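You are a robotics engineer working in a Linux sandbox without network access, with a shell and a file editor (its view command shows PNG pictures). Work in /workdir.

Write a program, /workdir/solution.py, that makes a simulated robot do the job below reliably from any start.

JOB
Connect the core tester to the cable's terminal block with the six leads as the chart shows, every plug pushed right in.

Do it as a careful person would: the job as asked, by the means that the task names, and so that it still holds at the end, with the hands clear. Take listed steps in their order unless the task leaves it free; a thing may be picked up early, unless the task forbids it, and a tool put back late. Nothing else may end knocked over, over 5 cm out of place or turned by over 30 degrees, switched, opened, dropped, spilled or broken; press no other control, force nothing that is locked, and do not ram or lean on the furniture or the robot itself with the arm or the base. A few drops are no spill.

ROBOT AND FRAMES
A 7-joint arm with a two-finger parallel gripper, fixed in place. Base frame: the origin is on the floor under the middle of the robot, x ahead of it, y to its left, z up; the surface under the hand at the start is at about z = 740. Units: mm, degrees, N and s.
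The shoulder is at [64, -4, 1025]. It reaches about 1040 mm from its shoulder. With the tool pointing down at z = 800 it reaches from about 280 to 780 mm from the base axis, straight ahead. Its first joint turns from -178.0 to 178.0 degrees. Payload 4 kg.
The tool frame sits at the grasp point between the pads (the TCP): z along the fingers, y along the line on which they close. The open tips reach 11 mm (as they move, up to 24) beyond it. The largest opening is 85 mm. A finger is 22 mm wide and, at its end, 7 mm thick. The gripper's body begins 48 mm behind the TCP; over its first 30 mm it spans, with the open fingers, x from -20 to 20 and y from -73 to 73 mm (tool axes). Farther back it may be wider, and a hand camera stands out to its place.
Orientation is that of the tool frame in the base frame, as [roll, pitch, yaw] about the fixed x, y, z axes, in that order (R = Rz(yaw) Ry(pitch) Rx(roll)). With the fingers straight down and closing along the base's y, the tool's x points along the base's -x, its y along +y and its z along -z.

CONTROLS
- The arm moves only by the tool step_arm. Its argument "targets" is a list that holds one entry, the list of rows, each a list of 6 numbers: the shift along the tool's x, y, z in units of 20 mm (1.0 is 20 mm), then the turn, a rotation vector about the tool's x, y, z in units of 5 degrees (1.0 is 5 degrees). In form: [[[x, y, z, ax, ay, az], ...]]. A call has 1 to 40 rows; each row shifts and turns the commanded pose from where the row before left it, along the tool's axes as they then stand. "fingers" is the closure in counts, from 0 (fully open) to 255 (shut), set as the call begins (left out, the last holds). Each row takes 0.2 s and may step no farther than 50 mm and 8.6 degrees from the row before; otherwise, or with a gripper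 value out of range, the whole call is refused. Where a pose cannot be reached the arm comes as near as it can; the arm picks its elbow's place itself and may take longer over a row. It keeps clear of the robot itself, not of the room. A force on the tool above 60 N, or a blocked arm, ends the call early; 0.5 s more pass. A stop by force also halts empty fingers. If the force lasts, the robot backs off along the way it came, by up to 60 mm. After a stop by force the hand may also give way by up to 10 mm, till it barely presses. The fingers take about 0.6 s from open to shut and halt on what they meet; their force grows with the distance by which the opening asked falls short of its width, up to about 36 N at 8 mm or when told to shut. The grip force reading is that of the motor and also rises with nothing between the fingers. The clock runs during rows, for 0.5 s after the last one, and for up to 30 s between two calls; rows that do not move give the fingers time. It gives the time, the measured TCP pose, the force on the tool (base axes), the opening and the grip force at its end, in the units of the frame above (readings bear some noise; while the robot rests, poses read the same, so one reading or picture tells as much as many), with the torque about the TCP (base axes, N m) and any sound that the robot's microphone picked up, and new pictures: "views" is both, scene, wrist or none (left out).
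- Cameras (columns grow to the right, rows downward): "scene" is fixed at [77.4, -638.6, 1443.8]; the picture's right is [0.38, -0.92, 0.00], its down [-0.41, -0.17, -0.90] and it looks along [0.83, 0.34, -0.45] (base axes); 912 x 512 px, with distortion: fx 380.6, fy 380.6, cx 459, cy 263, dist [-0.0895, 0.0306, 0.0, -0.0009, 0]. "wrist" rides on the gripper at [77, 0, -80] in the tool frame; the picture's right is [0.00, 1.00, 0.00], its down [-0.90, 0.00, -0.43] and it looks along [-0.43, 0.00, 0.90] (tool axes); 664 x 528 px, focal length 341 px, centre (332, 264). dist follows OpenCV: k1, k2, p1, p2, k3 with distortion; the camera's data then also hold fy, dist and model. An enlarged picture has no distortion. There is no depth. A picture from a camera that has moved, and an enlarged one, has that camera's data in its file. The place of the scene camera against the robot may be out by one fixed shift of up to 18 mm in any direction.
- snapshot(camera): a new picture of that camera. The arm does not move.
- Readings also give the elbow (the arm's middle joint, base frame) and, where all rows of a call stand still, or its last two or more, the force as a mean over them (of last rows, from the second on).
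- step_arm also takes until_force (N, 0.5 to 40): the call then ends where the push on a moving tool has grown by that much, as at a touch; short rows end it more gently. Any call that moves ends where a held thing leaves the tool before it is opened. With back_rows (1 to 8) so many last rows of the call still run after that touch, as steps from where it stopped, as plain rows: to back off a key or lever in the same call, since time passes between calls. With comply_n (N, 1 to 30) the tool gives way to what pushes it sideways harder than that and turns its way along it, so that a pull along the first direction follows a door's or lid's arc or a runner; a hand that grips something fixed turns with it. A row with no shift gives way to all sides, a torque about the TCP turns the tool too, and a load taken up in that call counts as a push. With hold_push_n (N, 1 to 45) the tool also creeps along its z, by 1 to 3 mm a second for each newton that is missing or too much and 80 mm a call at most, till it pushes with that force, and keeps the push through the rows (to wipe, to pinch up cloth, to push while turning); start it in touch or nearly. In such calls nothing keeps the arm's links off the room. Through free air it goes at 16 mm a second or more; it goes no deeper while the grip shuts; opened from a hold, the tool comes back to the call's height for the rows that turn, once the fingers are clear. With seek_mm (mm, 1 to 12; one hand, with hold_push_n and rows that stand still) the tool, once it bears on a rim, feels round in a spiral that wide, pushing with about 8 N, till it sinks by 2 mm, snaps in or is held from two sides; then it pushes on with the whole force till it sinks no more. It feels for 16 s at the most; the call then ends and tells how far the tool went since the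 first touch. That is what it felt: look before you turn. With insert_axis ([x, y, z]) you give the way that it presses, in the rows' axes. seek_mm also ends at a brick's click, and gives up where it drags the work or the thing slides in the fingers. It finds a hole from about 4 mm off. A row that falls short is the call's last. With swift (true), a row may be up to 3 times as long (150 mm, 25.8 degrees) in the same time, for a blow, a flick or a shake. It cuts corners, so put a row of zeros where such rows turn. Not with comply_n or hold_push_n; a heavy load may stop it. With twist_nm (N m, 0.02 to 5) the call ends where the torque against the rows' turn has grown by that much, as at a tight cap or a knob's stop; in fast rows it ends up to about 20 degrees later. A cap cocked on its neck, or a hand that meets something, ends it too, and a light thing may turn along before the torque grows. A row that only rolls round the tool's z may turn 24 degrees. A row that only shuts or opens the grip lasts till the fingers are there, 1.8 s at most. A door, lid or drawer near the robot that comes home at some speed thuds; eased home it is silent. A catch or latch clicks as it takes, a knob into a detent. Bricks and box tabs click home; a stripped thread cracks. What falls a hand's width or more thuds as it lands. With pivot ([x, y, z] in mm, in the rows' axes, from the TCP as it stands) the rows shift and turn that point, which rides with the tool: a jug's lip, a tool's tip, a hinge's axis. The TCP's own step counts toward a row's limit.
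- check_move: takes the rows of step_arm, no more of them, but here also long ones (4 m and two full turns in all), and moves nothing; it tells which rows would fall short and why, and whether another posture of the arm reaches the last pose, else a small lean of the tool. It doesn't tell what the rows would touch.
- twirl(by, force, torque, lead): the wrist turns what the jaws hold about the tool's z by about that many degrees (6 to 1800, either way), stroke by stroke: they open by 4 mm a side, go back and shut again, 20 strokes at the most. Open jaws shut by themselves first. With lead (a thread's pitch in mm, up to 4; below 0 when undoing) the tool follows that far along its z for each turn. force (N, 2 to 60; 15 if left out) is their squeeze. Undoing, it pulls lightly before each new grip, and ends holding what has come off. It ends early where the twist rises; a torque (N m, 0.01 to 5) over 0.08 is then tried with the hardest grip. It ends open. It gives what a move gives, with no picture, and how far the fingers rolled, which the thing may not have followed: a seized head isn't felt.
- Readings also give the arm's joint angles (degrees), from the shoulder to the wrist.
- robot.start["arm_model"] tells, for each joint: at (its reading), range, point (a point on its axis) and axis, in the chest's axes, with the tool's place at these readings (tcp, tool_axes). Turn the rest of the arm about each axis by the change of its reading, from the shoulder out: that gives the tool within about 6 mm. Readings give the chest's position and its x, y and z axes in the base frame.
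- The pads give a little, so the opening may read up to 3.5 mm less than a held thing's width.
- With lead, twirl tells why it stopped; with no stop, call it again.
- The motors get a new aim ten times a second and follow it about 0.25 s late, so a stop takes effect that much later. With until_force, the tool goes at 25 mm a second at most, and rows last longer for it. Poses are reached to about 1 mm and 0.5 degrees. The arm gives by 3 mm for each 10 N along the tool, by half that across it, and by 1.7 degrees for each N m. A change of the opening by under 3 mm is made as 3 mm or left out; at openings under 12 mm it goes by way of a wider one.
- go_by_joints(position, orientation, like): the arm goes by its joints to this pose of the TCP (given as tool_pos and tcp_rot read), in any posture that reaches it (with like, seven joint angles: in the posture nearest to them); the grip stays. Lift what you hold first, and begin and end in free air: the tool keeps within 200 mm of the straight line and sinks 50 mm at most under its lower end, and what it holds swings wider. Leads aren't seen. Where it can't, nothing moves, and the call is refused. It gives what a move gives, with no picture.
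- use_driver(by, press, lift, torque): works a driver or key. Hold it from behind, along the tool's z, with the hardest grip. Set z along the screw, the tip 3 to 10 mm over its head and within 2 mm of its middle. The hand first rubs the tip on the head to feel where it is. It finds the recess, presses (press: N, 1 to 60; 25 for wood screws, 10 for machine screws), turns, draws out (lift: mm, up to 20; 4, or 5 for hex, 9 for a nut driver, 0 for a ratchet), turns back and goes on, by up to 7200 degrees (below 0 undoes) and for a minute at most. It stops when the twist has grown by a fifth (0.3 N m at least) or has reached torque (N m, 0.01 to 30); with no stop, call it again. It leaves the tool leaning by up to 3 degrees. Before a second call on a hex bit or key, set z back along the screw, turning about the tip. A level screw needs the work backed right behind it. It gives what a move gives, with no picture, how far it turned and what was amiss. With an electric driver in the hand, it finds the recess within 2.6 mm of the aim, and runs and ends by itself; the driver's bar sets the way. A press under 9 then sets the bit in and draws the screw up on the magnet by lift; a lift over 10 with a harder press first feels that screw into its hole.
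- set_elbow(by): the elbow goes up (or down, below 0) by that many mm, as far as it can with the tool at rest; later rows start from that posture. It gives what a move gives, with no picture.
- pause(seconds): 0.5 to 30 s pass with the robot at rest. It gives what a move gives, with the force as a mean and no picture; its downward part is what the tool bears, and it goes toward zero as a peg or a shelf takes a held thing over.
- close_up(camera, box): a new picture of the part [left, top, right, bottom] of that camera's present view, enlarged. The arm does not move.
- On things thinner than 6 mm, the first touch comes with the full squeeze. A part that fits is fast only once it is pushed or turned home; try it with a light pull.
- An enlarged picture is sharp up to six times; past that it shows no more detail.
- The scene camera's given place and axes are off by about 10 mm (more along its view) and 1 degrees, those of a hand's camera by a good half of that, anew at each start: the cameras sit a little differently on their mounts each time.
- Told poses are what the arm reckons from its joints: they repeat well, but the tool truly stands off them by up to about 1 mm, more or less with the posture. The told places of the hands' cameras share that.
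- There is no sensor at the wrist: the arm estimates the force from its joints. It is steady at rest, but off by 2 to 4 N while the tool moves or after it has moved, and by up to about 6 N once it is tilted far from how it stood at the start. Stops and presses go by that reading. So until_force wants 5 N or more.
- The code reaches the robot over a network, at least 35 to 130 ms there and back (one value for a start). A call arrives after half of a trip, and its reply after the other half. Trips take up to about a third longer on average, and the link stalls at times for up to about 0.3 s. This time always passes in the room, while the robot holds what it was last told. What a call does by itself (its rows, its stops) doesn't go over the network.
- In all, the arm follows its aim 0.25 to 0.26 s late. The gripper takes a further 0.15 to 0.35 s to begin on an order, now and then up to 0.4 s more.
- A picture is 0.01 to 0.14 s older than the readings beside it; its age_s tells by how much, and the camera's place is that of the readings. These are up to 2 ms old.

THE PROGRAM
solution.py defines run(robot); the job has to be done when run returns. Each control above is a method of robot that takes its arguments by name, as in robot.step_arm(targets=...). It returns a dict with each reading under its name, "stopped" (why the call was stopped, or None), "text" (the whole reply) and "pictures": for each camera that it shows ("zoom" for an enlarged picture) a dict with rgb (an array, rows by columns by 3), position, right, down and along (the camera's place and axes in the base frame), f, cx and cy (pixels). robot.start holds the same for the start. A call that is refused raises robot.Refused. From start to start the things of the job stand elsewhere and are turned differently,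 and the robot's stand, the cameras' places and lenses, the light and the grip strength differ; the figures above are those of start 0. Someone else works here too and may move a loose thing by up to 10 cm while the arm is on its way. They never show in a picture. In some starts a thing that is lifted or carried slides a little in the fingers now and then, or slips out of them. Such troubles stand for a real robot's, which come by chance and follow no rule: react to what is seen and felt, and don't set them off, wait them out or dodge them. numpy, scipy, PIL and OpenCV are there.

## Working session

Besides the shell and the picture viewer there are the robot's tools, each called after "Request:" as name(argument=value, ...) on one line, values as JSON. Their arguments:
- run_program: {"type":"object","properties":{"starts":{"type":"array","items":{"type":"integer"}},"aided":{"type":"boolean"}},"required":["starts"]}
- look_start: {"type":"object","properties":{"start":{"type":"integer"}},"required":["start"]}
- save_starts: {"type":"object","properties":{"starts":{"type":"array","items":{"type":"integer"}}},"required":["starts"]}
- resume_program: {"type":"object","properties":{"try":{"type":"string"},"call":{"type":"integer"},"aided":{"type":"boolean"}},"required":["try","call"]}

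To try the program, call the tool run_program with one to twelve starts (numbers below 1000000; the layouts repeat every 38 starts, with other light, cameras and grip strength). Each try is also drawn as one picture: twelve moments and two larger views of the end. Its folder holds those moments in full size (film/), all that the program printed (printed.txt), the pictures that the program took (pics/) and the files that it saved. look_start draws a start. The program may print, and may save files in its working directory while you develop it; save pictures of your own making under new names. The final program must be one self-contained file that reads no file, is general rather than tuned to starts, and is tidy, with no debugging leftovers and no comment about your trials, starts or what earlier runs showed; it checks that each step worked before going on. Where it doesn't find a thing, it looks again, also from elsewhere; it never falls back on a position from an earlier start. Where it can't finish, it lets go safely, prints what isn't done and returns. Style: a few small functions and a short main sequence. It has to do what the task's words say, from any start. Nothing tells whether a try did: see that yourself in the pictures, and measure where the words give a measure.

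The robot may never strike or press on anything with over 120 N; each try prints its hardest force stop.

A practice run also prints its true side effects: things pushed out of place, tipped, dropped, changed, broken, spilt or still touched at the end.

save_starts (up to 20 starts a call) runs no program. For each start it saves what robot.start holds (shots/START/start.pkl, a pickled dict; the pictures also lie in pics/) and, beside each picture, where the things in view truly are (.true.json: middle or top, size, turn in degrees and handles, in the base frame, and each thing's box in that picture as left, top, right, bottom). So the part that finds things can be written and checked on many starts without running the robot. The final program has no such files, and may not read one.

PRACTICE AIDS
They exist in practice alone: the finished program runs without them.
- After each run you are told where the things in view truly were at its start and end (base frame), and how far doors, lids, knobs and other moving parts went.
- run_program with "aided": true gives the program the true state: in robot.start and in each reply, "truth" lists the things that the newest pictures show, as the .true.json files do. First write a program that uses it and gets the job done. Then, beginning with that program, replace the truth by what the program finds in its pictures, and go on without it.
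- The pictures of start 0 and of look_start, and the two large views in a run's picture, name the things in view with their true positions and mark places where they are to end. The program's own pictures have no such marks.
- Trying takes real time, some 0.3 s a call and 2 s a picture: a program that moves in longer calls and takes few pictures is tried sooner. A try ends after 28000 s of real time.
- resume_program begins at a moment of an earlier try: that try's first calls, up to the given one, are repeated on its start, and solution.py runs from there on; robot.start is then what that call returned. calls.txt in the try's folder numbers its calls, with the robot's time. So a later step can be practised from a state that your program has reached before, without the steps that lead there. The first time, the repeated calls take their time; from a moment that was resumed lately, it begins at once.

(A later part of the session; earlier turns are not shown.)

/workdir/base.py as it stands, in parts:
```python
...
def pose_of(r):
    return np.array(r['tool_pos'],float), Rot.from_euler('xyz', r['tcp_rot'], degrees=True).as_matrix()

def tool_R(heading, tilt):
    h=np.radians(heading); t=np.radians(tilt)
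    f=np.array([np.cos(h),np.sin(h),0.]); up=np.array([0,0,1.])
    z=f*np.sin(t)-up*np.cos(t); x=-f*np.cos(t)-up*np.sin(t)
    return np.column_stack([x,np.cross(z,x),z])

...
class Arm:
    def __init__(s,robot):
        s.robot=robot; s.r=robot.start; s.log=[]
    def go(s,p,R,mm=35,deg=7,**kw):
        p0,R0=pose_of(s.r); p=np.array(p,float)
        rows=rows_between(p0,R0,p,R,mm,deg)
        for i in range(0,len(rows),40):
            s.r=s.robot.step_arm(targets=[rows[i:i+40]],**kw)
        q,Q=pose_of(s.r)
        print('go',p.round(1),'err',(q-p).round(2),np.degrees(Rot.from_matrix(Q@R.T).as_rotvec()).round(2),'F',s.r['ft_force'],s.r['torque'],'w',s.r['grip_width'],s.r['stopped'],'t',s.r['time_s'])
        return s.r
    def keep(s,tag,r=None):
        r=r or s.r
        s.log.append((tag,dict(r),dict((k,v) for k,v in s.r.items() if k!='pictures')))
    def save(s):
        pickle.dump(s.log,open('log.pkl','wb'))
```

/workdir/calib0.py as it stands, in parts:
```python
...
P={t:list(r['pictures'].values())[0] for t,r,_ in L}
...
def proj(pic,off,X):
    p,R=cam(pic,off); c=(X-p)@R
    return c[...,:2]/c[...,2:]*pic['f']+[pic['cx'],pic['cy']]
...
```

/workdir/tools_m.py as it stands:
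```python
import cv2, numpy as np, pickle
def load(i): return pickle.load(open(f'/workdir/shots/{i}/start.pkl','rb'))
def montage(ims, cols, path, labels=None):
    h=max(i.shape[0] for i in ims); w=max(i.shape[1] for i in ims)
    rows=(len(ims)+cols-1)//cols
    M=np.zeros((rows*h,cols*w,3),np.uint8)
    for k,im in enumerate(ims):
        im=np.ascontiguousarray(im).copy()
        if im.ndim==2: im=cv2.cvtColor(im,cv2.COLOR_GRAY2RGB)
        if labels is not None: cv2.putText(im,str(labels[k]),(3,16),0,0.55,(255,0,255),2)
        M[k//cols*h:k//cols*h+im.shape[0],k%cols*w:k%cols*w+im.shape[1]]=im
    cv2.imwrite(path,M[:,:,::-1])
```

View /workdir/tmp/a.png

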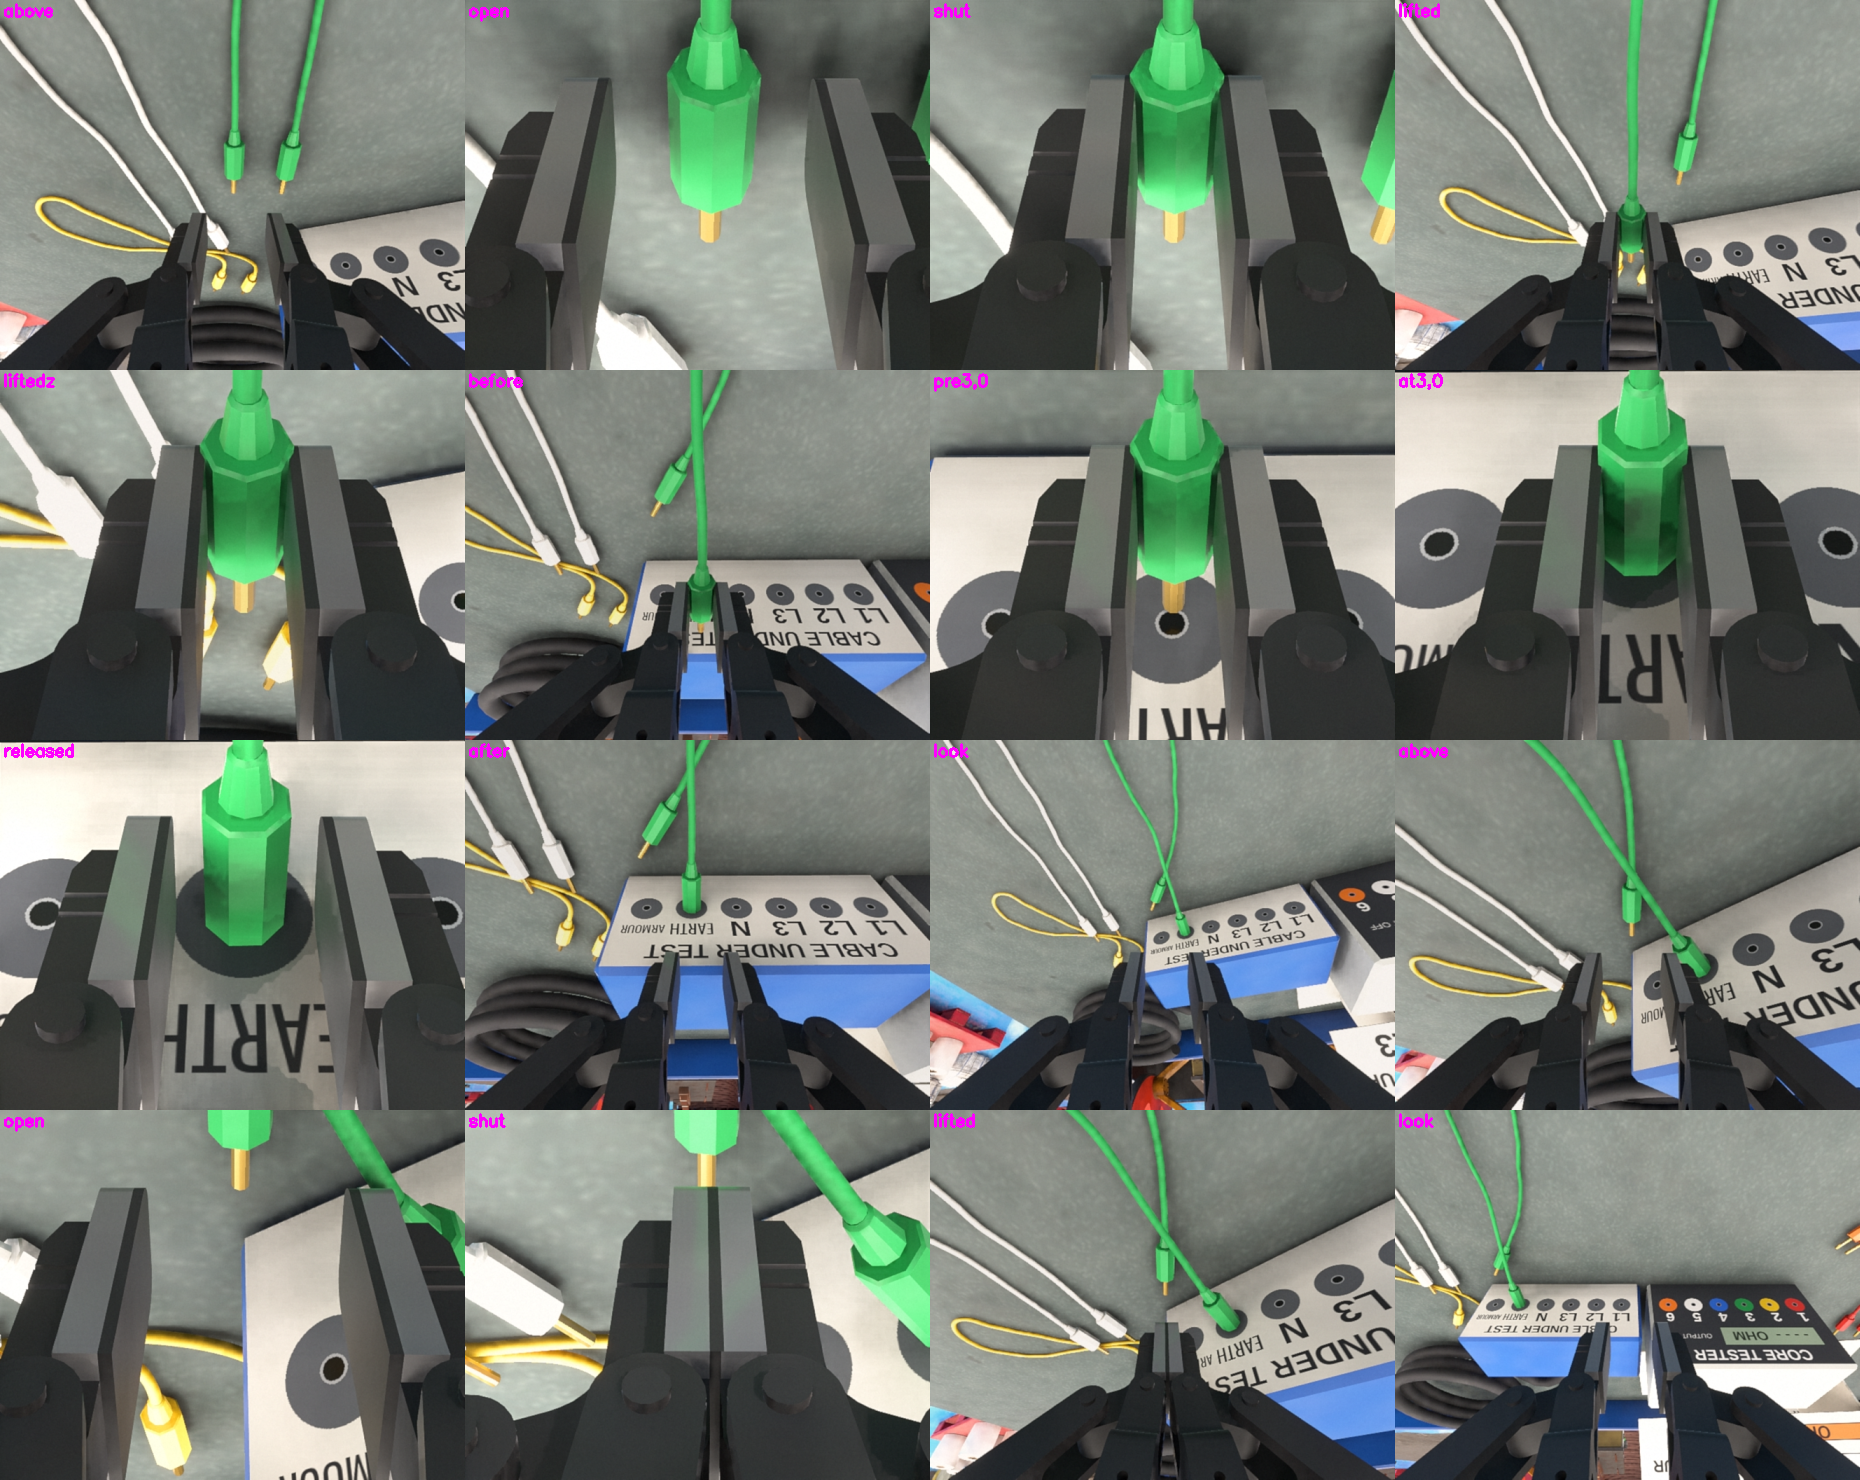

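```bash
cd /workdir; python3 -c "
import pickle
for t,r,s in pickle.load(open('/workdir/runs/005_start0/log.pkl','rb'))[:14]:
    print(t,s['joint angles'],s['elbow'],s['tool_pos'],s['tcp_rot'],[(k,v) for k,v in s.items() if 'allow' in k or k not in ['stopped', 'text', 'time_s', 'tool_pos', 'tcp_rot', 'ft_force', 'torque', 'grip_width', 'grasp_force', 'joint angles', 'elbow','chest position', 'chest axes', 'truth']])
    if t in('after','at3,0','released'): print(s['text'])
"
```

```text
above [17.6, 28.5, 11.4, 122.2, 10.2, 13.8, 144.4] [254.1, 56.0, 1393.9] [502.5, 27.9, 827.4] [-179.9, 18.0, 162.3] [("joints allow a turn about the tool's z of", [360.0, -90.0])]
open [18.3, 37.5, 12.7, 124.2, 11.0, 3.0, 141.7] [306.2, 74.9, 1358.1] [502.8, 26.5, 768.2] [-179.9, 18.0, 161.8] [("joints allow a turn about the tool's z of", [360.0, -100.0])]
shut [18.3, 37.5, 12.7, 124.2, 11.0, 3.0, 141.7] [306.2, 74.9, 1358.1] [502.8, 26.5, 768.2] [-179.9, 18.0, 161.8] [('mean force', [1.99, 2.95, 1.91]), ("joints allow a turn about the tool's z of", [360.0, -100.0])]
lifted [17.8, 26.9, 11.9, 121.9, 8.9, 15.5, 146.0] [244.1, 52.9, 1399.3] [501.8, 26.8, 838.2] [180.0, 18.1, 162.3] [("joints allow a turn about the tool's z of", [360.0, -80.0])]
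liftedz [17.8, 26.9, 11.9, 121.9, 8.9, 15.5, 146.0] [244.1, 52.9, 1399.3] [501.8, 26.8, 838.2] [180.0, 18.1, 162.3] [("joints allow a turn about the tool's z of", [360.0, -80.0])]
before [12.0, 28.1, -0.5, 113.1, 11.1, 21.6, 157.5] [255.1, 36.0, 1396.0] [540.6, 85.6, 856.4] [179.9, 18.0, 179.5] [("joints allow a turn about the tool's z of", [360.0, -70.0])]
pre3,0 [11.3, 36.2, -0.9, 111.0, 15.6, 15.7, 153.2] [304.9, 42.9, 1364.1] [564.7, 87.5, 805.8] [179.9, 18.0, 179.5] [("joints allow a turn about the tool's z of", [360.0, -70.0])]
at3,0 [9.2, 38.6, -2.9, 105.5, 16.2, 19.1, 153.9] [320.0, 36.0, 1353.9] [592.1, 87.3, 805.4] [179.9, 17.9, 179.6] [("joints allow a turn about the tool's z of", [360.0, -60.0]), ('heard', 'snap')]
time_s: 32.1
tool_pos: [592.1, 87.3, 805.4]
tcp_rot: [179.9, 17.9, 179.6]
ft_force: [-24.9, -7.1, 7.5]
torque: [-0.75, 0.37, -0.35]
grip_width: 12.5
grasp_force: 35.6
joint angles: [9.2, 38.6, -2.9, 105.5, 16.2, 19.1, 153.9]
elbow: [320.0, 36.0, 1353.9]
joints allow a turn about the tool's z of: [360.0, -60.0]
chest position: [-0.8, -0.2, 1024.7]
chest axes: [[1.0, 0.0, 0.0007], [0.0, 1.0, 0.0002], [-0.0007, -0.0002, 1.0]]
heard: snap
released [9.2, 38.6, -3.0, 105.4, 16.5, 19.4, 153.6] [320.1, 37.0, 1354.0] [592.1, 87.3, 805.5] [-180.0, 17.7, 179.6] [('mean force', [-0.36, 1.67, 0.22]), ("joints allow a turn about the tool's z of", [360.0, -70.0])]
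time_s: 34.7
tool_pos: [592.1, 87.3, 805.5]
tcp_rot: [-180.0, 17.7, 179.6]
ft_force: [-0.2, 2.4, 0.1]
mean force: [-0.36, 1.67, 0.22]
torque: [-0.49, -0.12, -0.19]
grip_width: 22.4
grasp_force: 0.1
joint angles: [9.2, 38.6, -3.0, 105.4, 16.5, 19.4, 153.6]
elbow: [320.1, 37.0, 1354.0]
joints allow a turn about the tool's z of: [360.0, -70.0]
chest position: [-0.0, -0.1, 1024.9]
chest axes: [[1.0, 0.0, 0.0], [0.0, 1.0, 0.0], [0.0, 0.0, 1.0]]
after [7.7, 31.1, -5.9, 105.6, 16.4, 24.3, 153.9] [276.1, 24.2, 1384.9] [589.5, 92.6, 867.3] [179.4, 20.3, 179.8] [("joints allow a turn about the tool's z of", [360.0, -60.0])]
time_s: 36.4
tool_pos: [589.5, 92.6, 867.3]
tcp_rot: [179.4, 20.3, 179.8]
ft_force: [2.5, 3.5, 0.8]
torque: [-0.55, 0.22, -0.32]
grip_width: 22.4
grasp_force: 0.1
joint angles: [7.7, 31.1, -5.9, 105.6, 16.4, 24.3, 153.9]
elbow: [276.1, 24.2, 1384.9]
joints allow a turn about the tool's z of: [360.0, -60.0]
chest position: [-0.0, -0.1, 1024.9]
chest axes: [[1.0, 0.0, 0.0], [0.0, 1.0, 0.0], [0.0, 0.0, 1.0]]
look [22.0, 13.8, 0.9, 113.4, 17.7, 39.5, 128.2] [155.0, 32.9, 1433.2] [480.0, 99.7, 949.8] [179.7, 18.5, 161.8] [("joints allow a turn about the tool's z of", [360.0, -50.0])]
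above [22.9, 35.7, 9.5, 105.9, 17.4, 29.3, 113.9] [289.0, 90.8, 1366.0] [557.5, 69.6, 826.6] [-179.5, 17.5, 144.3] [("joints allow a turn about the tool's z of", [360.0, -100.0])]
open [24.3, 37.4, 11.6, 107.9, 16.4, 24.3, 114.0] [296.0, 100.9, 1358.0] [556.9, 69.9, 808.3] [179.4, 18.0, 144.0] [("joints allow a turn about the tool's z of", [360.0, -100.0]), ('stopped in row 4', "the force on the tool changed by as much as was asked; the commanded pose now lies on the row's line, as far along as the tool got")]
shut [24.1, 37.7, 11.4, 107.5, 16.3, 24.9, 114.2] [297.9, 100.0, 1357.1] [557.1, 69.8, 807.4] [179.7, 17.8, 144.1] [('mean force', [1.97, 2.51, 1.41]), ("joints allow a turn about the tool's z of", [360.0, -100.0])]
```

View /workdir/runs/005_start0/film.png

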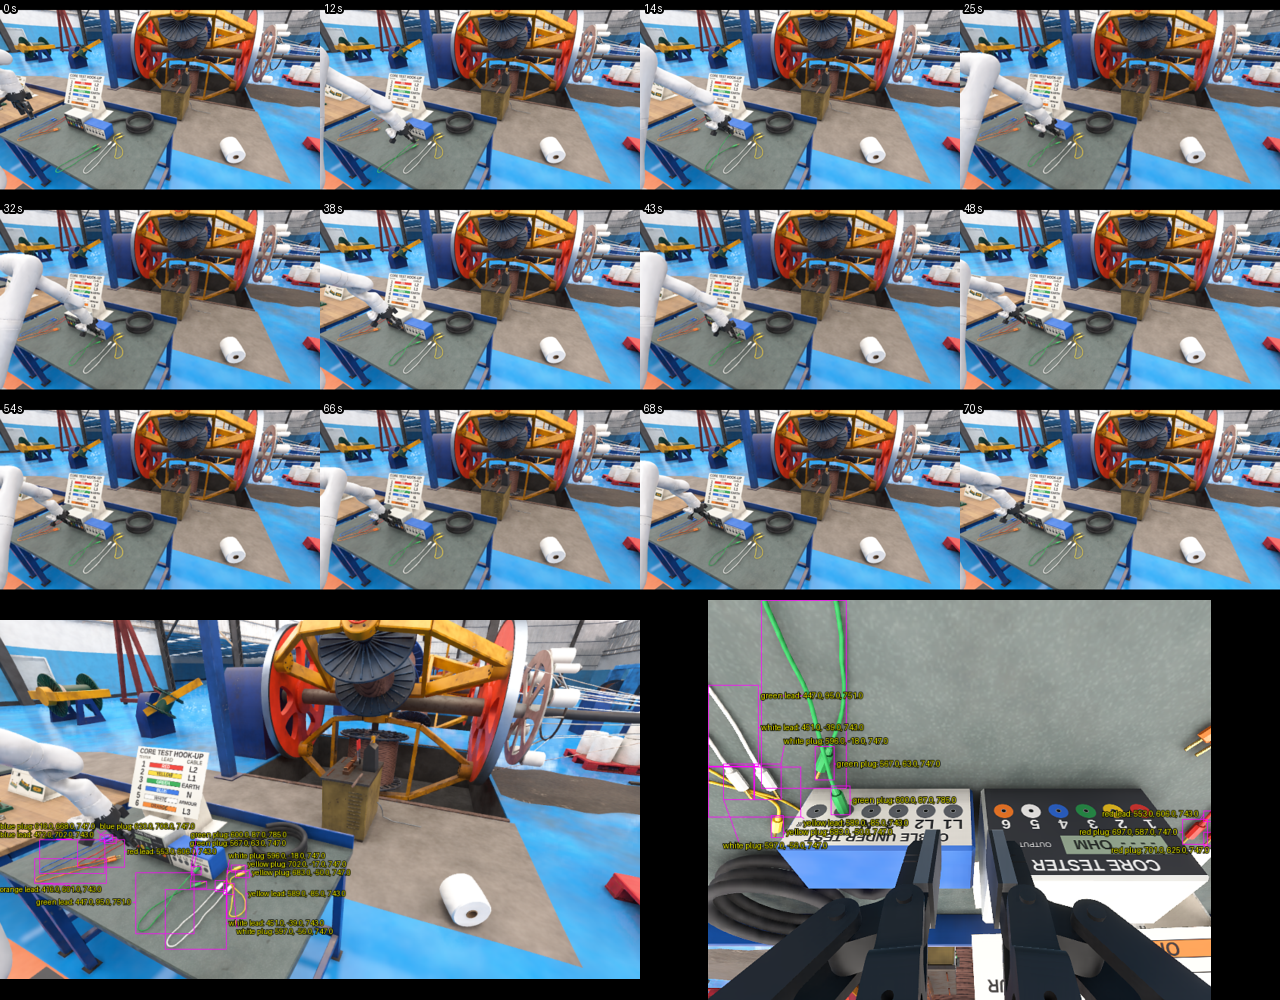

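```bash
cd /workdir; python3 - <<'E'
s=open('base.py').read()
s=s.replace("s.log=[]","s.log=[]; s.cmd=pose_of(s.r)").replace("p0,R0=pose_of(s.r); p=np","p0,R0=s.cmd; p=np")
s=s.replace("        q,Q=pose_of(s.r)\n        print","""        q,Q=pose_of(s.r); s.cmd=(p,R)
        if s.r['stopped']:
            d=(p-p0)/np.linalg.norm(p-p0); s.cmd=(p0+d*((q-p0)@d),R)
        print""").replace("s.r['stopped'],'t'","(s.r['stopped'] or '')[:20],s.r.get('heard',''),'t'")
open('base.py','w').write(s)
E
cat base.py > solution.py; cat >> solution.py <<'E'
def run(robot):
    a=Arm(robot); t0=time.time()
    def zoom(tag,box=(262,280,402,392)):
        r=robot.close_up(camera='wrist',box=list(box)); a.keep(tag,r)
        if 'truth' in r: plugs(r)
    def plugs(r): print([(t['centre'],t['yaw'],t['tilt']) for t in r['truth'] if t['name']=='green plug'], time.time()-t0)
    T=18; G=np.array([0,0,21.0])
    def pick(c,hd):
        R=tool_R(hd,T); f=np.array([np.cos(np.radians(hd)),np.sin(np.radians(hd)),0])
        g=np.array([c[0],c[1],746.5])-5*f
        p=g-R@G; p[2]=740+1.0+24*np.cos(np.radians(T))+11*np.sin(np.radians(T))
        a.go(p+[0,0,60],R,fingers=165,views='wrist'); a.keep('above')
        for k in range(4):
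            a.go(p+[0,0,-k],R,mm=10)
        a.go(p,R)
        a.r=robot.step_arm(targets=[[[0]*6]*3],fingers=255); print(a.r['grip_width'],a.r['grasp_force'],a.r['ft_force']); zoom('shut')
        a.go(p+[0,0,70],R,mm=15,views='both'); a.keep('lifted'); zoom('liftedz'); plugs(a.r)
        return R.T@(g+33*f-p)
    def insert(S,tip,offs):
        R=tool_R(-0.3,T); S=np.array(S); p=S-R@tip
        a.go(p+[-70,0,50],R,mm=25,views='both'); a.keep('before'); plugs(a.r)
        for dy,dz in offs:
            o=np.array([0,dy,dz]); print('OFFSET',dy,dz)
            a.go(p+o+[-5,0,0],R,mm=10); zoom(f'pre{dy},{dz}')
            a.go(p+o+[7,0,0],R,mm=1,until_force=7); zoom(f'at{dy},{dz}')
            a.go(p+o+[-5,0,0],R,mm=5)
        a.go(p+[-5,0,0],R,mm=5)
        for d in np.arange(6,26,1.0):
            a.go(p+[d,0,0],R,mm=1)
            if d%2==0: zoom(f'd{d}')
        q,Q=pose_of(a.r)
        a.go(q-[3,0,0],R,mm=1)
        a.r=robot.step_arm(targets=[[[0]*6]*3],fingers=188); print(a.r['grip_width'],a.r['ft_force'],a.r['tool_pos']); zoom('released')
        a.go(q+[-15,0,60],R,mm=15,views='both'); a.keep('after'); plugs(a.r)
    a.go([480,100,950],tool_R(-18,T))
    tip=pick([525,60],-18); print(tip)
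    insert([611.5,379.5,785],tip,[(0,0),(1,0),(-1,0),(0,1),(0,-1),(2,0),(-2,0),(0,2),(0,-2),(3,0),(-3,0),(0,3),(0,-3),(4,0),(0,4),(0,-4)])
    a.go([440,230,1000],tool_R(0,0),views='both'); a.keep('look'); plugs(a.r)
    a.save()
E
```

```text
(no output)
```

Request:
run_program(starts=[0], aided=true)

```text
start 0: the program ran to its end; ended at 126 s after 128 calls; force stops 0; side effects: none; picture: runs/006_start0/film.png
truly, at the start (base frame, mm): red lead middle [553.0, 606.0, 743.0]; yellow lead middle [589.0, -85.0, 743.0]; yellow plug middle [702.0, -17.0, 747.0], turned -121.0 degrees; yellow plug middle [683.0, -50.0, 747.0], turned -121.0 degrees; green lead middle [381.0, 88.0, 743.0]; green plug middle [525.0, 60.0, 747.0], turned -108.0 degrees; green plug middle [513.0, 24.0, 747.0], turned -108.0 degrees; blue lead middle [472.0, 702.0, 743.0]; blue plug middle [620.0, 706.0, 747.0], turned -96.0 degrees; blue plug middle [616.0, 668.0, 747.0], turned -96.0 degrees; white lead middle [451.0, -39.0, 743.0]; white plug middle [596.0, -18.0, 747.0], turned -89.0 degrees; white plug middle [597.0, -56.0, 747.0], turned -89.0 degrees; orange lead middle [416.0, 601.0, 743.0]; orange plug middle [535.0, 521.0, 747.0], turned -129.0 degrees; orange plug middle [527.0, 503.0, 747.0], turned -126.0 degrees
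truly, at the end (base frame, mm): red lead middle [553.0, 606.0, 743.0]; red plug middle [701.0, 625.0, 747.0], turned -89.0 degrees; red plug middle [697.0, 587.0, 747.0], turned -91.0 degrees; yellow lead middle [589.0, -85.0, 743.0]; yellow plug middle [702.0, -17.0, 747.0], turned -121.0 degrees; yellow plug middle [683.0, -50.0, 747.0], turned -121.0 degrees; green lead middle [449.0, 223.0, 743.0]; green plug middle [573.0, 390.0, 747.0], turned -42.0 degrees; green plug middle [509.0, 24.0, 747.0], turned -153.0 degrees; blue lead middle [472.0, 702.0, 743.0]; blue plug middle [620.0, 706.0, 747.0], turned -96.0 degrees; blue plug middle [616.0, 668.0, 747.0], turned -96.0 degrees; white lead middle [451.0, -39.0, 743.0]; white plug middle [596.0, -18.0, 747.0], turned -89.0 degrees; white plug middle [597.0, -56.0, 747.0], turned -89.0 degrees; orange lead middle [416.0, 601.0, 743.0]
28  1.8   0.11] F [-23.8, -2.4, 4.5] [-0.43, 0.5, -0.2] w 12.9   t 106.7
go [588.  379.7 805.7] err [-16.31   1.39   0.18] [-0.38  1.9   0.08] F [-23.6, -2.2, 3.9] [-0.42, 0.52, -0.2] w 12.9   t 107.5
[([582.0, 381.0, 783.0], -89.0, 84), ([508.0, 24.0, 747.0], -153.0, 90)] 192.43451023101807
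go [589.  379.7 805.7] err [-17.11   1.29  -0.02] [-0.38  2.    0.18] F [-25.3, -2.1, 3.9] [-0.41, 0.51, -0.15] w 12.9   t 108.4
go [590.  379.7 805.7] err [-17.91   1.49  -0.52] [-0.38  2.1   0.18] F [-26.3, -2.0, 3.8] [-0.47, 0.55, -0.16] w 12.9   t 109.2
[([582.0, 381.0, 783.0], -89.0, 85), ([509.0, 24.0, 747.0], -153.0, 90)] 194.93362975120544
go [591.  379.7 805.7] err [-18.71   1.59  -0.82] [-0.47  2.3   0.16] F [-27.3, -2.4, 3.3] [-0.49, 0.61, -0.23] w 12.9   t 110.1
go [592.  379.7 805.7] err [-19.21   1.29  -1.92] [-0.47  2.4   0.26] F [-27.9, -2.5, 2.3] [-0.46, 0.76, -0.23] w 12.9   t 110.9
[([582.0, 381.0, 782.0], -90.0, 87), ([509.0, 24.0, 747.0], -153.0, 90)] 198.09333086013794
go [593.  379.7 805.7] err [-20.01   1.29  -2.02] [-0.47  2.5   0.26] F [-28.6, -2.5, 2.1] [-0.48, 0.75, -0.22] w 12.9   t 111.8
go [594.  379.7 805.7] err [-20.21   1.39  -2.72] [-0.57  2.5   0.13] F [-29.5, -3.3, 2.1] [-0.4, 0.71, -0.32] w 12.9   t 112.6
[([582.0, 381.0, 781.0], -90.0, 88), ([509.0, 24.0, 747.0], -153.0, 90)] 200.64883875846863
go [595.  379.7 805.7] err [-21.01   1.39  -2.82] [-0.57  2.6   0.13] F [-30.1, -3.3, 1.7] [-0.44, 0.74, -0.33] w 12.9   t 113.5
go [596.  379.7 805.7] err [-21.11   1.29  -3.22] [-0.57  2.7   0.13] F [-30.6, -3.7, 2.1] [-0.44, 0.72, -0.32] w 12.9   t 114.3
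[([582.0, 381.0, 781.0], -91.0, 89), ([509.0, 24.0, 747.0], -153.0, 90)] 202.94959545135498
go [597.  379.7 805.7] err [-21.61   1.19  -3.32] [-0.57  2.8   0.23] F [-31.4, -3.1, 1.4] [-0.45, 0.77, -0.3] w 12.9   t 115.2
go [572.4 380.9 802.4] err [ 0.5 -1.1  4.1] [ 0.19 -0.1   0.06] F [0.3, 1.7, -0.1] [-0.07, -0.12, -0.14] w 12.5   t 120.9
22.4 [-0.4, 1.6, 0.7] [573.1, 379.9, 805.5]
[([573.0, 390.0, 747.0], -42.0, 90), ([509.0, 24.0, 747.0], -153.0, 90)] 214.52426314353943
go [560.4 380.9 862.4] err [ 0.2 -1.   3.9] [ 0.28 -0.1   0.09] F [-1.0, 1.5, -1.3] [-0.06, -0.45, -0.21] w 22.4   t 124.2
[([573.0, 390.0, 747.0], -42.0, 90), ([509.0, 24.0, 747.0], -153.0, 90)] 216.54900860786438
go [ 440.  230. 1000.] err [-0.9 -0.9  3.9] [ 0.1 -0.3  0. ] F [1.2, 3.4, 0.6] [-0.39, 0.05, 0.01] w 22.4   t 126.3
[([573.0, 390.0, 747.0], -42.0, 90), ([509.0, 24.0, 747.0], -153.0, 90)] 218.7234513759613
```

```bash
cd /workdir; cut -c1-200 runs/006_start0/printed.txt | sed -e 's/\] \[[^]]*\] F/] F/' -e 's/go \[[^]]*\] //' -e 's/\] \[[^]]*\] w/] w/' | grep -v "^err.*t [0-9.]*$x" | head -150
```

```text
13.7 35.7 [3.7, 3.3, 0.4]
[([525.0, 61.0, 747.0], -108.0, 90), ([513.0, 24.0, 747.0], -108.0, 90)] 9.520324468612671
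[([525.0, 61.0, 817.0], -108.0, 90), ([512.0, 22.0, 746.0], -108.0, 90)] 13.995408535003662
[([525.0, 61.0, 816.0], -108.0, 90), ([512.0, 22.0, 746.0], -108.0, 90)] 13.995452880859375
[-3.11523741e+01 -8.73213917e-15  3.19130944e+01]
[([514.0, 381.0, 834.0], -90.0, 90), ([508.0, 22.0, 746.0], -144.0, 90)] 21.26829719543457
OFFSET 0 0
[([580.0, 380.0, 785.0], -90.0, 90), ([509.0, 24.0, 747.0], -148.0, 90)] 27.175410985946655
[([589.0, 380.0, 785.0], -90.0, 90), ([509.0, 24.0, 747.0], -149.0, 90)] 33.44511127471924
OFFSET 1 0
[([580.0, 381.0, 786.0], -90.0, 90), ([509.0, 24.0, 747.0], -150.0, 90)] 37.307342767715454
[([591.0, 380.0, 785.0], -91.0, 90), ([509.0, 24.0, 747.0], -150.0, 90)] 43.48300385475159
OFFSET -1 0
[([580.0, 379.0, 786.0], -91.0, 89), ([509.0, 24.0, 747.0], -151.0, 90)] 47.64241981506348
[([592.0, 380.0, 785.0], -90.0, 89), ([509.0, 24.0, 747.0], -151.0, 90)] 54.12576913833618
OFFSET 0 1
[([581.0, 379.0, 787.0], -90.0, 89), ([509.0, 24.0, 747.0], -152.0, 90)] 57.79024076461792
[([591.0, 380.0, 786.0], -90.0, 88), ([509.0, 24.0, 747.0], -152.0, 90)] 64.01683640480042
OFFSET 0 -1
[([582.0, 380.0, 785.0], -89.0, 86), ([509.0, 24.0, 747.0], -152.0, 90)] 68.8204574584961
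[([583.0, 380.0, 785.0], -89.0, 86), ([509.0, 24.0, 747.0], -152.0, 90)] 71.82604575157166
OFFSET 2 0
[([578.0, 382.0, 786.0], -89.0, 86), ([509.0, 24.0, 747.0], -152.0, 90)] 75.68664598464966
[([582.0, 382.0, 786.0], -90.0, 86), ([509.0, 24.0, 747.0], -152.0, 90)] 79.86105632781982
OFFSET -2 0
[([579.0, 378.0, 786.0], -90.0, 86), ([509.0, 24.0, 747.0], -152.0, 90)] 83.38518357276917
[([588.0, 379.0, 786.0], -89.0, 87), ([509.0, 24.0, 747.0], -152.0, 90)] 89.64667129516602
OFFSET 0 2
[([578.0, 380.0, 788.0], -88.0, 86), ([509.0, 24.0, 747.0], -152.0, 90)] 93.50756001472473
[([587.0, 379.0, 787.0], -89.0, 85), ([508.0, 24.0, 747.0], -153.0, 90)] 100.17849254608154
OFFSET 0 -2
[([579.0, 380.0, 783.0], -88.0, 87), ([509.0, 24.0, 747.0], -153.0, 90)] 103.65305948257446
[([582.0, 380.0, 784.0], -89.0, 87), ([509.0, 24.0, 747.0], -153.0, 90)] 107.05428862571716
OFFSET 3 0
[([579.0, 383.0, 785.0], -89.0, 87), ([509.0, 24.0, 747.0], -153.0, 90)] 110.59434485435486
[([582.0, 383.0, 785.0], -89.0, 87), ([509.0, 24.0, 747.0], -153.0, 90)] 114.5261013507843
OFFSET -3 0
[([579.0, 376.0, 785.0], -89.0, 87), ([509.0, 24.0, 747.0], -153.0, 90)] 117.74769902229309
[([588.0, 379.0, 786.0], -89.0, 87), ([509.0, 24.0, 747.0], -153.0, 90)] 124.62168025970459
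OFFSET 0 3
[([579.0, 380.0, 789.0], -89.0, 87), ([509.0, 24.0, 747.0], -153.0, 90)] 128.9039227962494
[([588.0, 380.0, 787.0], -88.0, 86), ([508.0, 24.0, 747.0], -153.0, 90)] 135.4921169281006
OFFSET 0 -3
[([580.0, 380.0, 782.0], -87.0, 84), ([509.0, 24.0, 747.0], -153.0, 90)] 140.36238050460815
[([582.0, 380.0, 781.0], -87.0, 83), ([508.0, 24.0, 747.0], -153.0, 90)] 143.51262831687927
OFFSET 4 0
[([579.0, 384.0, 785.0], -87.0, 83), ([508.0, 24.0, 747.0], -153.0, 90)] 147.17413449287415
[([582.0, 384.0, 784.0], -87.0, 83), ([508.0, 24.0, 747.0], -153.0, 90)] 152.4159734249115
OFFSET 0 4
[([579.0, 380.0, 789.0], -87.0, 83), ([508.0, 24.0, 747.0], -153.0, 90)] 155.69177556037903
[([586.0, 380.0, 788.0], -87.0, 83), ([508.0, 23.0, 747.0], -153.0, 90)] 162.02488017082214
OFFSET 0 -4
[([579.0, 380.0, 781.0], -87.0, 83), ([509.0, 24.0, 747.0], -153.0, 90)] 166.13860082626343
[([582.0, 380.0, 781.0], -87.0, 82), ([508.0, 24.0, 747.0], -153.0, 90)] 170.54926562309265
[([582.0, 381.0, 785.0], -87.0, 82), ([508.0, 24.0, 747.0], -153.0, 90)] 178.7813220024109
[([582.0, 381.0, 785.0], -87.0, 82), ([508.0, 24.0, 747.0], -153.0, 90)] 181.53426909446716
[([582.0, 381.0, 785.0], -87.0, 82), ([508.0, 24.0, 747.0], -153.0, 90)] 183.79100012779236
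[([582.0, 381.0, 785.0], -87.0, 82), ([508.0, 24.0, 747.0], -153.0, 90)] 186.81269931793213
[([582.0, 381.0, 784.0], -88.0, 83), ([508.0, 24.0, 747.0], -153.0, 90)] 189.60626411437988
[([582.0, 381.0, 783.0], -89.0, 84), ([508.0, 24.0, 747.0], -153.0, 90)] 192.43451023101807
[([582.0, 381.0, 783.0], -89.0, 85), ([509.0, 24.0, 747.0], -153.0, 90)] 194.93362975120544
[([582.0, 381.0, 782.0], -90.0, 87), ([509.0, 24.0, 747.0], -153.0, 90)] 198.09333086013794
[([582.0, 381.0, 781.0], -90.0, 88), ([509.0, 24.0, 747.0], -153.0, 90)] 200.64883875846863
[([582.0, 381.0, 781.0], -91.0, 89), ([509.0, 24.0, 747.0], -153.0, 90)] 202.94959545135498
22.4 [-0.4, 1.6, 0.7] [573.1, 379.9, 805.5]
[([573.0, 390.0, 747.0], -42.0, 90), ([509.0, 24.0, 747.0], -153.0, 90)] 214.52426314353943
[([573.0, 390.0, 747.0], -42.0, 90), ([509.0, 24.0, 747.0], -153.0, 90)] 216.54900860786438
[([573.0, 390.0, 747.0], -42.0, 90), ([509.0, 24.0, 747.0], -153.0, 90)] 218.7234513759613
```

```bash
cd /workdir; grep -v "^\[(" runs/006_start0/printed.txt | sed -e 's/ \+/ /g' -e 's/\] \[[^]]*\] F/] F/' -e 's/\] \[[^]]*\] w/] w/' | head -82 | awk 'NR<16 || /OFFSET/ || (NR>=16 && c==2) || NR>74 {print} /OFFSET/{c=0} {c++}'; python3 -c "
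from tools_m import *
L=pickle.load(open('runs/006_start0/log.pkl','rb'))
D={t:r['pictures'].get('wrist',r['pictures'].get('zoom'))['rgb'] for t,r,_ in L}
T=['shut','pre0,0','at0,0','at0,-1','at2,0','at-3,0','at0,4','pre0,-4','d20.0','released','after','look']
montage([cv2.resize(D[t],None,fx=.7,fy=.7,interpolation=cv2.INTER_AREA) for t in T],4,'tmp/a.png',T)
"
```

```text
go [480. 100. 950.] err [-0.5 0.4 0.4] F [0.5, 1.8, -1.1] w 85.1 t 3.0
go [514.1 63.6 827.2] err [ 0.33 0.25 -0.22] F [1.7, 2.3, -1.1] w 30.4 t 5.6
go [514.1 63.6 767.2] err [ 0.33 0.45 -0.02] F [1.6, 2.9, 1.1] w 30.4 t 7.5
go [514.1 63.6 766.2] err [ 0.53 0.35 -0.02] F [1.4, 2.2, 0.9] w 30.4 t 8.3
go [514.1 63.6 765.2] err [0.43 0.55 0.28] F [1.6, 3.1, 2.0] w 30.4 t 9.1
go [514.1 63.6 764.2] err [0.43 0.55 1.28] F [1.3, 2.9, 3.7] w 30.4 t 9.9
go [514.1 63.6 767.2] err [0.23 0.55 0.28] F [3.1, 3.6, -0.1] w 30.4 t 10.8
13.7 35.7 [3.7, 3.3, 0.4]
go [514.1 63.6 837.2] err [-0.27 0.35 -0.22] F [1.2, 2.2, -1.3] w 13.7 t 14.3
[-3.11523741e+01 -8.73213917e-15 3.19130944e+01]
go [502. 379.7 855.7] err [ 0.39 0.79 -1.02] F [0.6, 0.6, 0.0] w 13.7 t 17.6
OFFSET 0 0
go [567. 379.7 805.7] err [ 1.39 -0.31 -0.32] F [-0.4, 1.0, 0.6] w 13.7 t 20.1
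go [579. 379.7 805.7] err [-2.01 0.09 -0.02] F [-4.1, -0.6, 1.9] w 13.7 t 23.2
go [567. 379.7 805.7] err [ 0.89 -0.61 0.38] F [2.5, 0.8, 0.0] w 13.7 t 24.5
OFFSET 1 0
go [579. 380.7 805.7] err [ 0.19 -1.21 0.08] F [-1.3, 0.8, -1.2] w 13.7 t 28.4
OFFSET -1 0
go [579. 378.7 805.7] err [1.09 0.39 0.18] F [-2.3, 2.2, 0.6] w 13.7 t 33.6
OFFSET 0 1
go [579. 379.7 806.7] err [ 0.69 -0.51 0.18] F [-4.3, 1.2, -1.1] w 13.7 t 38.9
OFFSET 0 -1
go [579. 379.7 804.7] err [-8.11 -0.11 1.68] F [0.8, 2.9, -0.5] w 13.7 stopped in row 6: th t 42.9
OFFSET 2 0
go [579. 381.7 805.7] err [-8.31 -0.21 1.18] F [0.9, 1.8, 1.0] w 13.7 stopped in row 9: th t 47.1
OFFSET -2 0
go [579. 377.7 805.7] err [-2.51 0.79 1.58] F [0.4, 4.5, 0.3] w 13.7 stopped in row 12: t t 52.3
OFFSET 0 2
go [579. 379.7 807.7] err [-3.51 -0.71 0.38] F [0.9, 2.5, 0.2] w 13.7 stopped in row 12: t t 58.0
OFFSET 0 -2
go [579. 379.7 803.7] err [-8.61 -0.21 2.28] F [0.8, 1.5, 0.6] w 12.5 stopped in row 7: th t 62.1
OFFSET 3 0
go [579. 382.7 805.7] err [-8.61 0.09 1.78] F [-0.3, 1.0, 0.0] w 12.5 stopped in row 9: th t 66.3
OFFSET -3 0
go [579. 376.7 805.7] err [-2.61 1.79 2.48] F [-3.5, 6.1, 2.5] w 12.5 t 71.1
OFFSET 0 3
go [579. 379.7 808.7] err [-2.91 -0.41 0.38] F [-5.8, -0.3, -2.0] w 12.5 t 76.3
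OFFSET 0 -3
go [579. 379.7 802.7] err [-8.61 -0.11 1.68] F [-0.3, 1.4, -1.4] w 12.5 stopped in row 7: th t 80.6
OFFSET 4 0
go [579. 383.7 805.7] err [-8.41 -0.01 1.78] F [-0.5, 2.8, 0.0] w 12.5 stopped in row 9: th t 84.8
OFFSET 0 4
go [579. 379.7 809.7] err [-4.21 -0.41 1.38] F [1.8, 2.2, -1.9] w 12.5 stopped in row 12: t t 89.7
OFFSET 0 -4
go [579. 379.7 801.7] err [-8.31 -0.31 2.48] F [0.6, 0.2, -2.5] w 12.5 stopped in row 9: th t 94.3
go [567. 379.7 801.7] err [ 0.29 -0.41 2.38] F [0.2, 0.9, -1.1] w 12.5 t 95.2
go [567. 379.7 805.7] err [ 0.29 -0.51 2.78] F [-0.2, 2.2, -0.2] w 12.5 t 96.0
go [578. 379.7 805.7] err [-7.21 0.59 2.48] F [-11.6, 0.1, 4.2] w 12.5 t 98.8
go [579. 379.7 805.7] err [-8.11 0.89 2.38] F [-12.8, 0.3, 4.3] w 12.5 t 99.7
go [580. 379.7 805.7] err [-9.01 0.89 2.48] F [-14.6, 0.0, 4.0] w 12.5 t 100.5
go [581. 379.7 805.7] err [-10.01 0.89 2.48] F [-14.3, 0.0, 3.8] w 12.5 t 101.5
go [582. 379.7 805.7] err [-11.01 0.99 2.48] F [-16.1, -0.7, 4.2] w 12.5 t 102.3
go [583. 379.7 805.7] err [-11.91 1.09 2.58] F [-18.2, -0.8, 4.8] w 12.5 t 103.2
```

View /workdir/tmp/a.png

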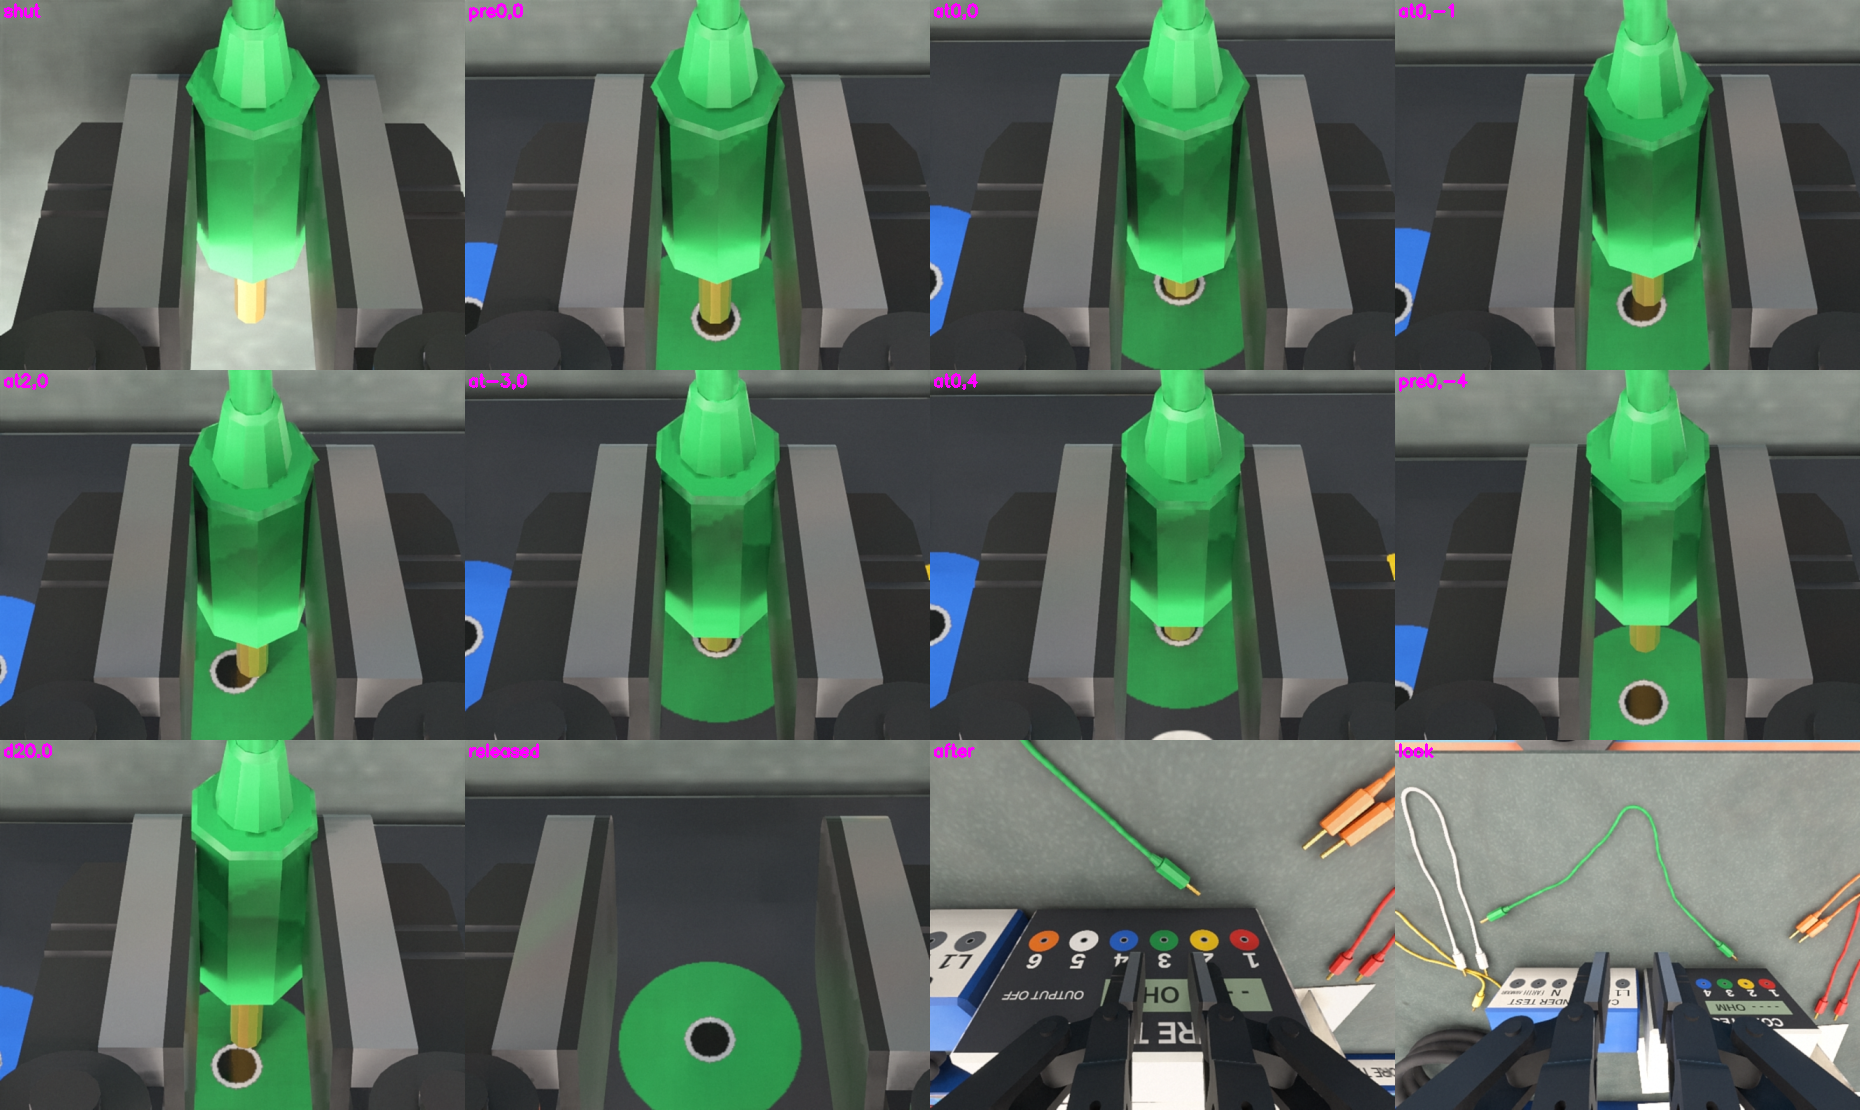

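```bash
cd /workdir; cat > meas.py <<'E'
exec(open('calib0.py').read().split("x=np.r_")[0])
off=np.array([-1.1,1.57,1.27,-.11,-.378,.118])
def rect(pic,o,a,b,ra,rb,s):
    A,B=np.meshgrid(np.arange(*ra,1/s),np.arange(*rb,1/s))
    uv=proj(pic,off,np.array(o)+A[...,None]*np.array(a)+B[...,None]*np.array(b)).astype(np.float32)
    return cv2.remap(pic['rgb'],uv[...,0],uv[...,1],cv2.INTER_CUBIC)
h=np.radians(-18); f=[np.cos(h),np.sin(h),0]; l=[np.sin(h),-np.cos(h),0]
ims=[]
for t in ('fz','gz','hz'):
    im=rect(P[t],[525,60.5,746.5],f,l,(-40,40),(-10,10),16)
    for k in range(-40,40,2): cv2.line(im,((k+40)*16,0),((k+40)*16,20 if k%10==0 else 8),(255,0,255),1)
    for k in range(-10,10,1): cv2.line(im,(0,(k+10)*16),(20 if k%5==0 else 8,(k+10)*16),(255,0,255),1)
    ims.append(im)
im=rect(P['e'],[610.5,249,740],[0,-1,0],[0,0,-1],(-256,256),(-160,20),2.5)
im2=rect(P['d'],[610.5,249,740],[0,-1,0],[0,0,-1],(-256,256),(-160,20),2.5)
for I in (im,im2):
    for k in range(-250,256,10): cv2.line(I,(int((k+256)*2.5),0),(int((k+256)*2.5),20 if k%50==0 else 8),(255,0,255),1)
    for k in range(-160,20,10): cv2.line(I,(0,int((k+160)*2.5)),(20 if k%50==0 else 8,int((k+160)*2.5)),(255,0,255),1)
cv2.imwrite('tmp/a.png',np.vstack(ims+[im[:380],im2])[:,:,::-1])
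E
python3 meas.py
```

```text
(no output)
```

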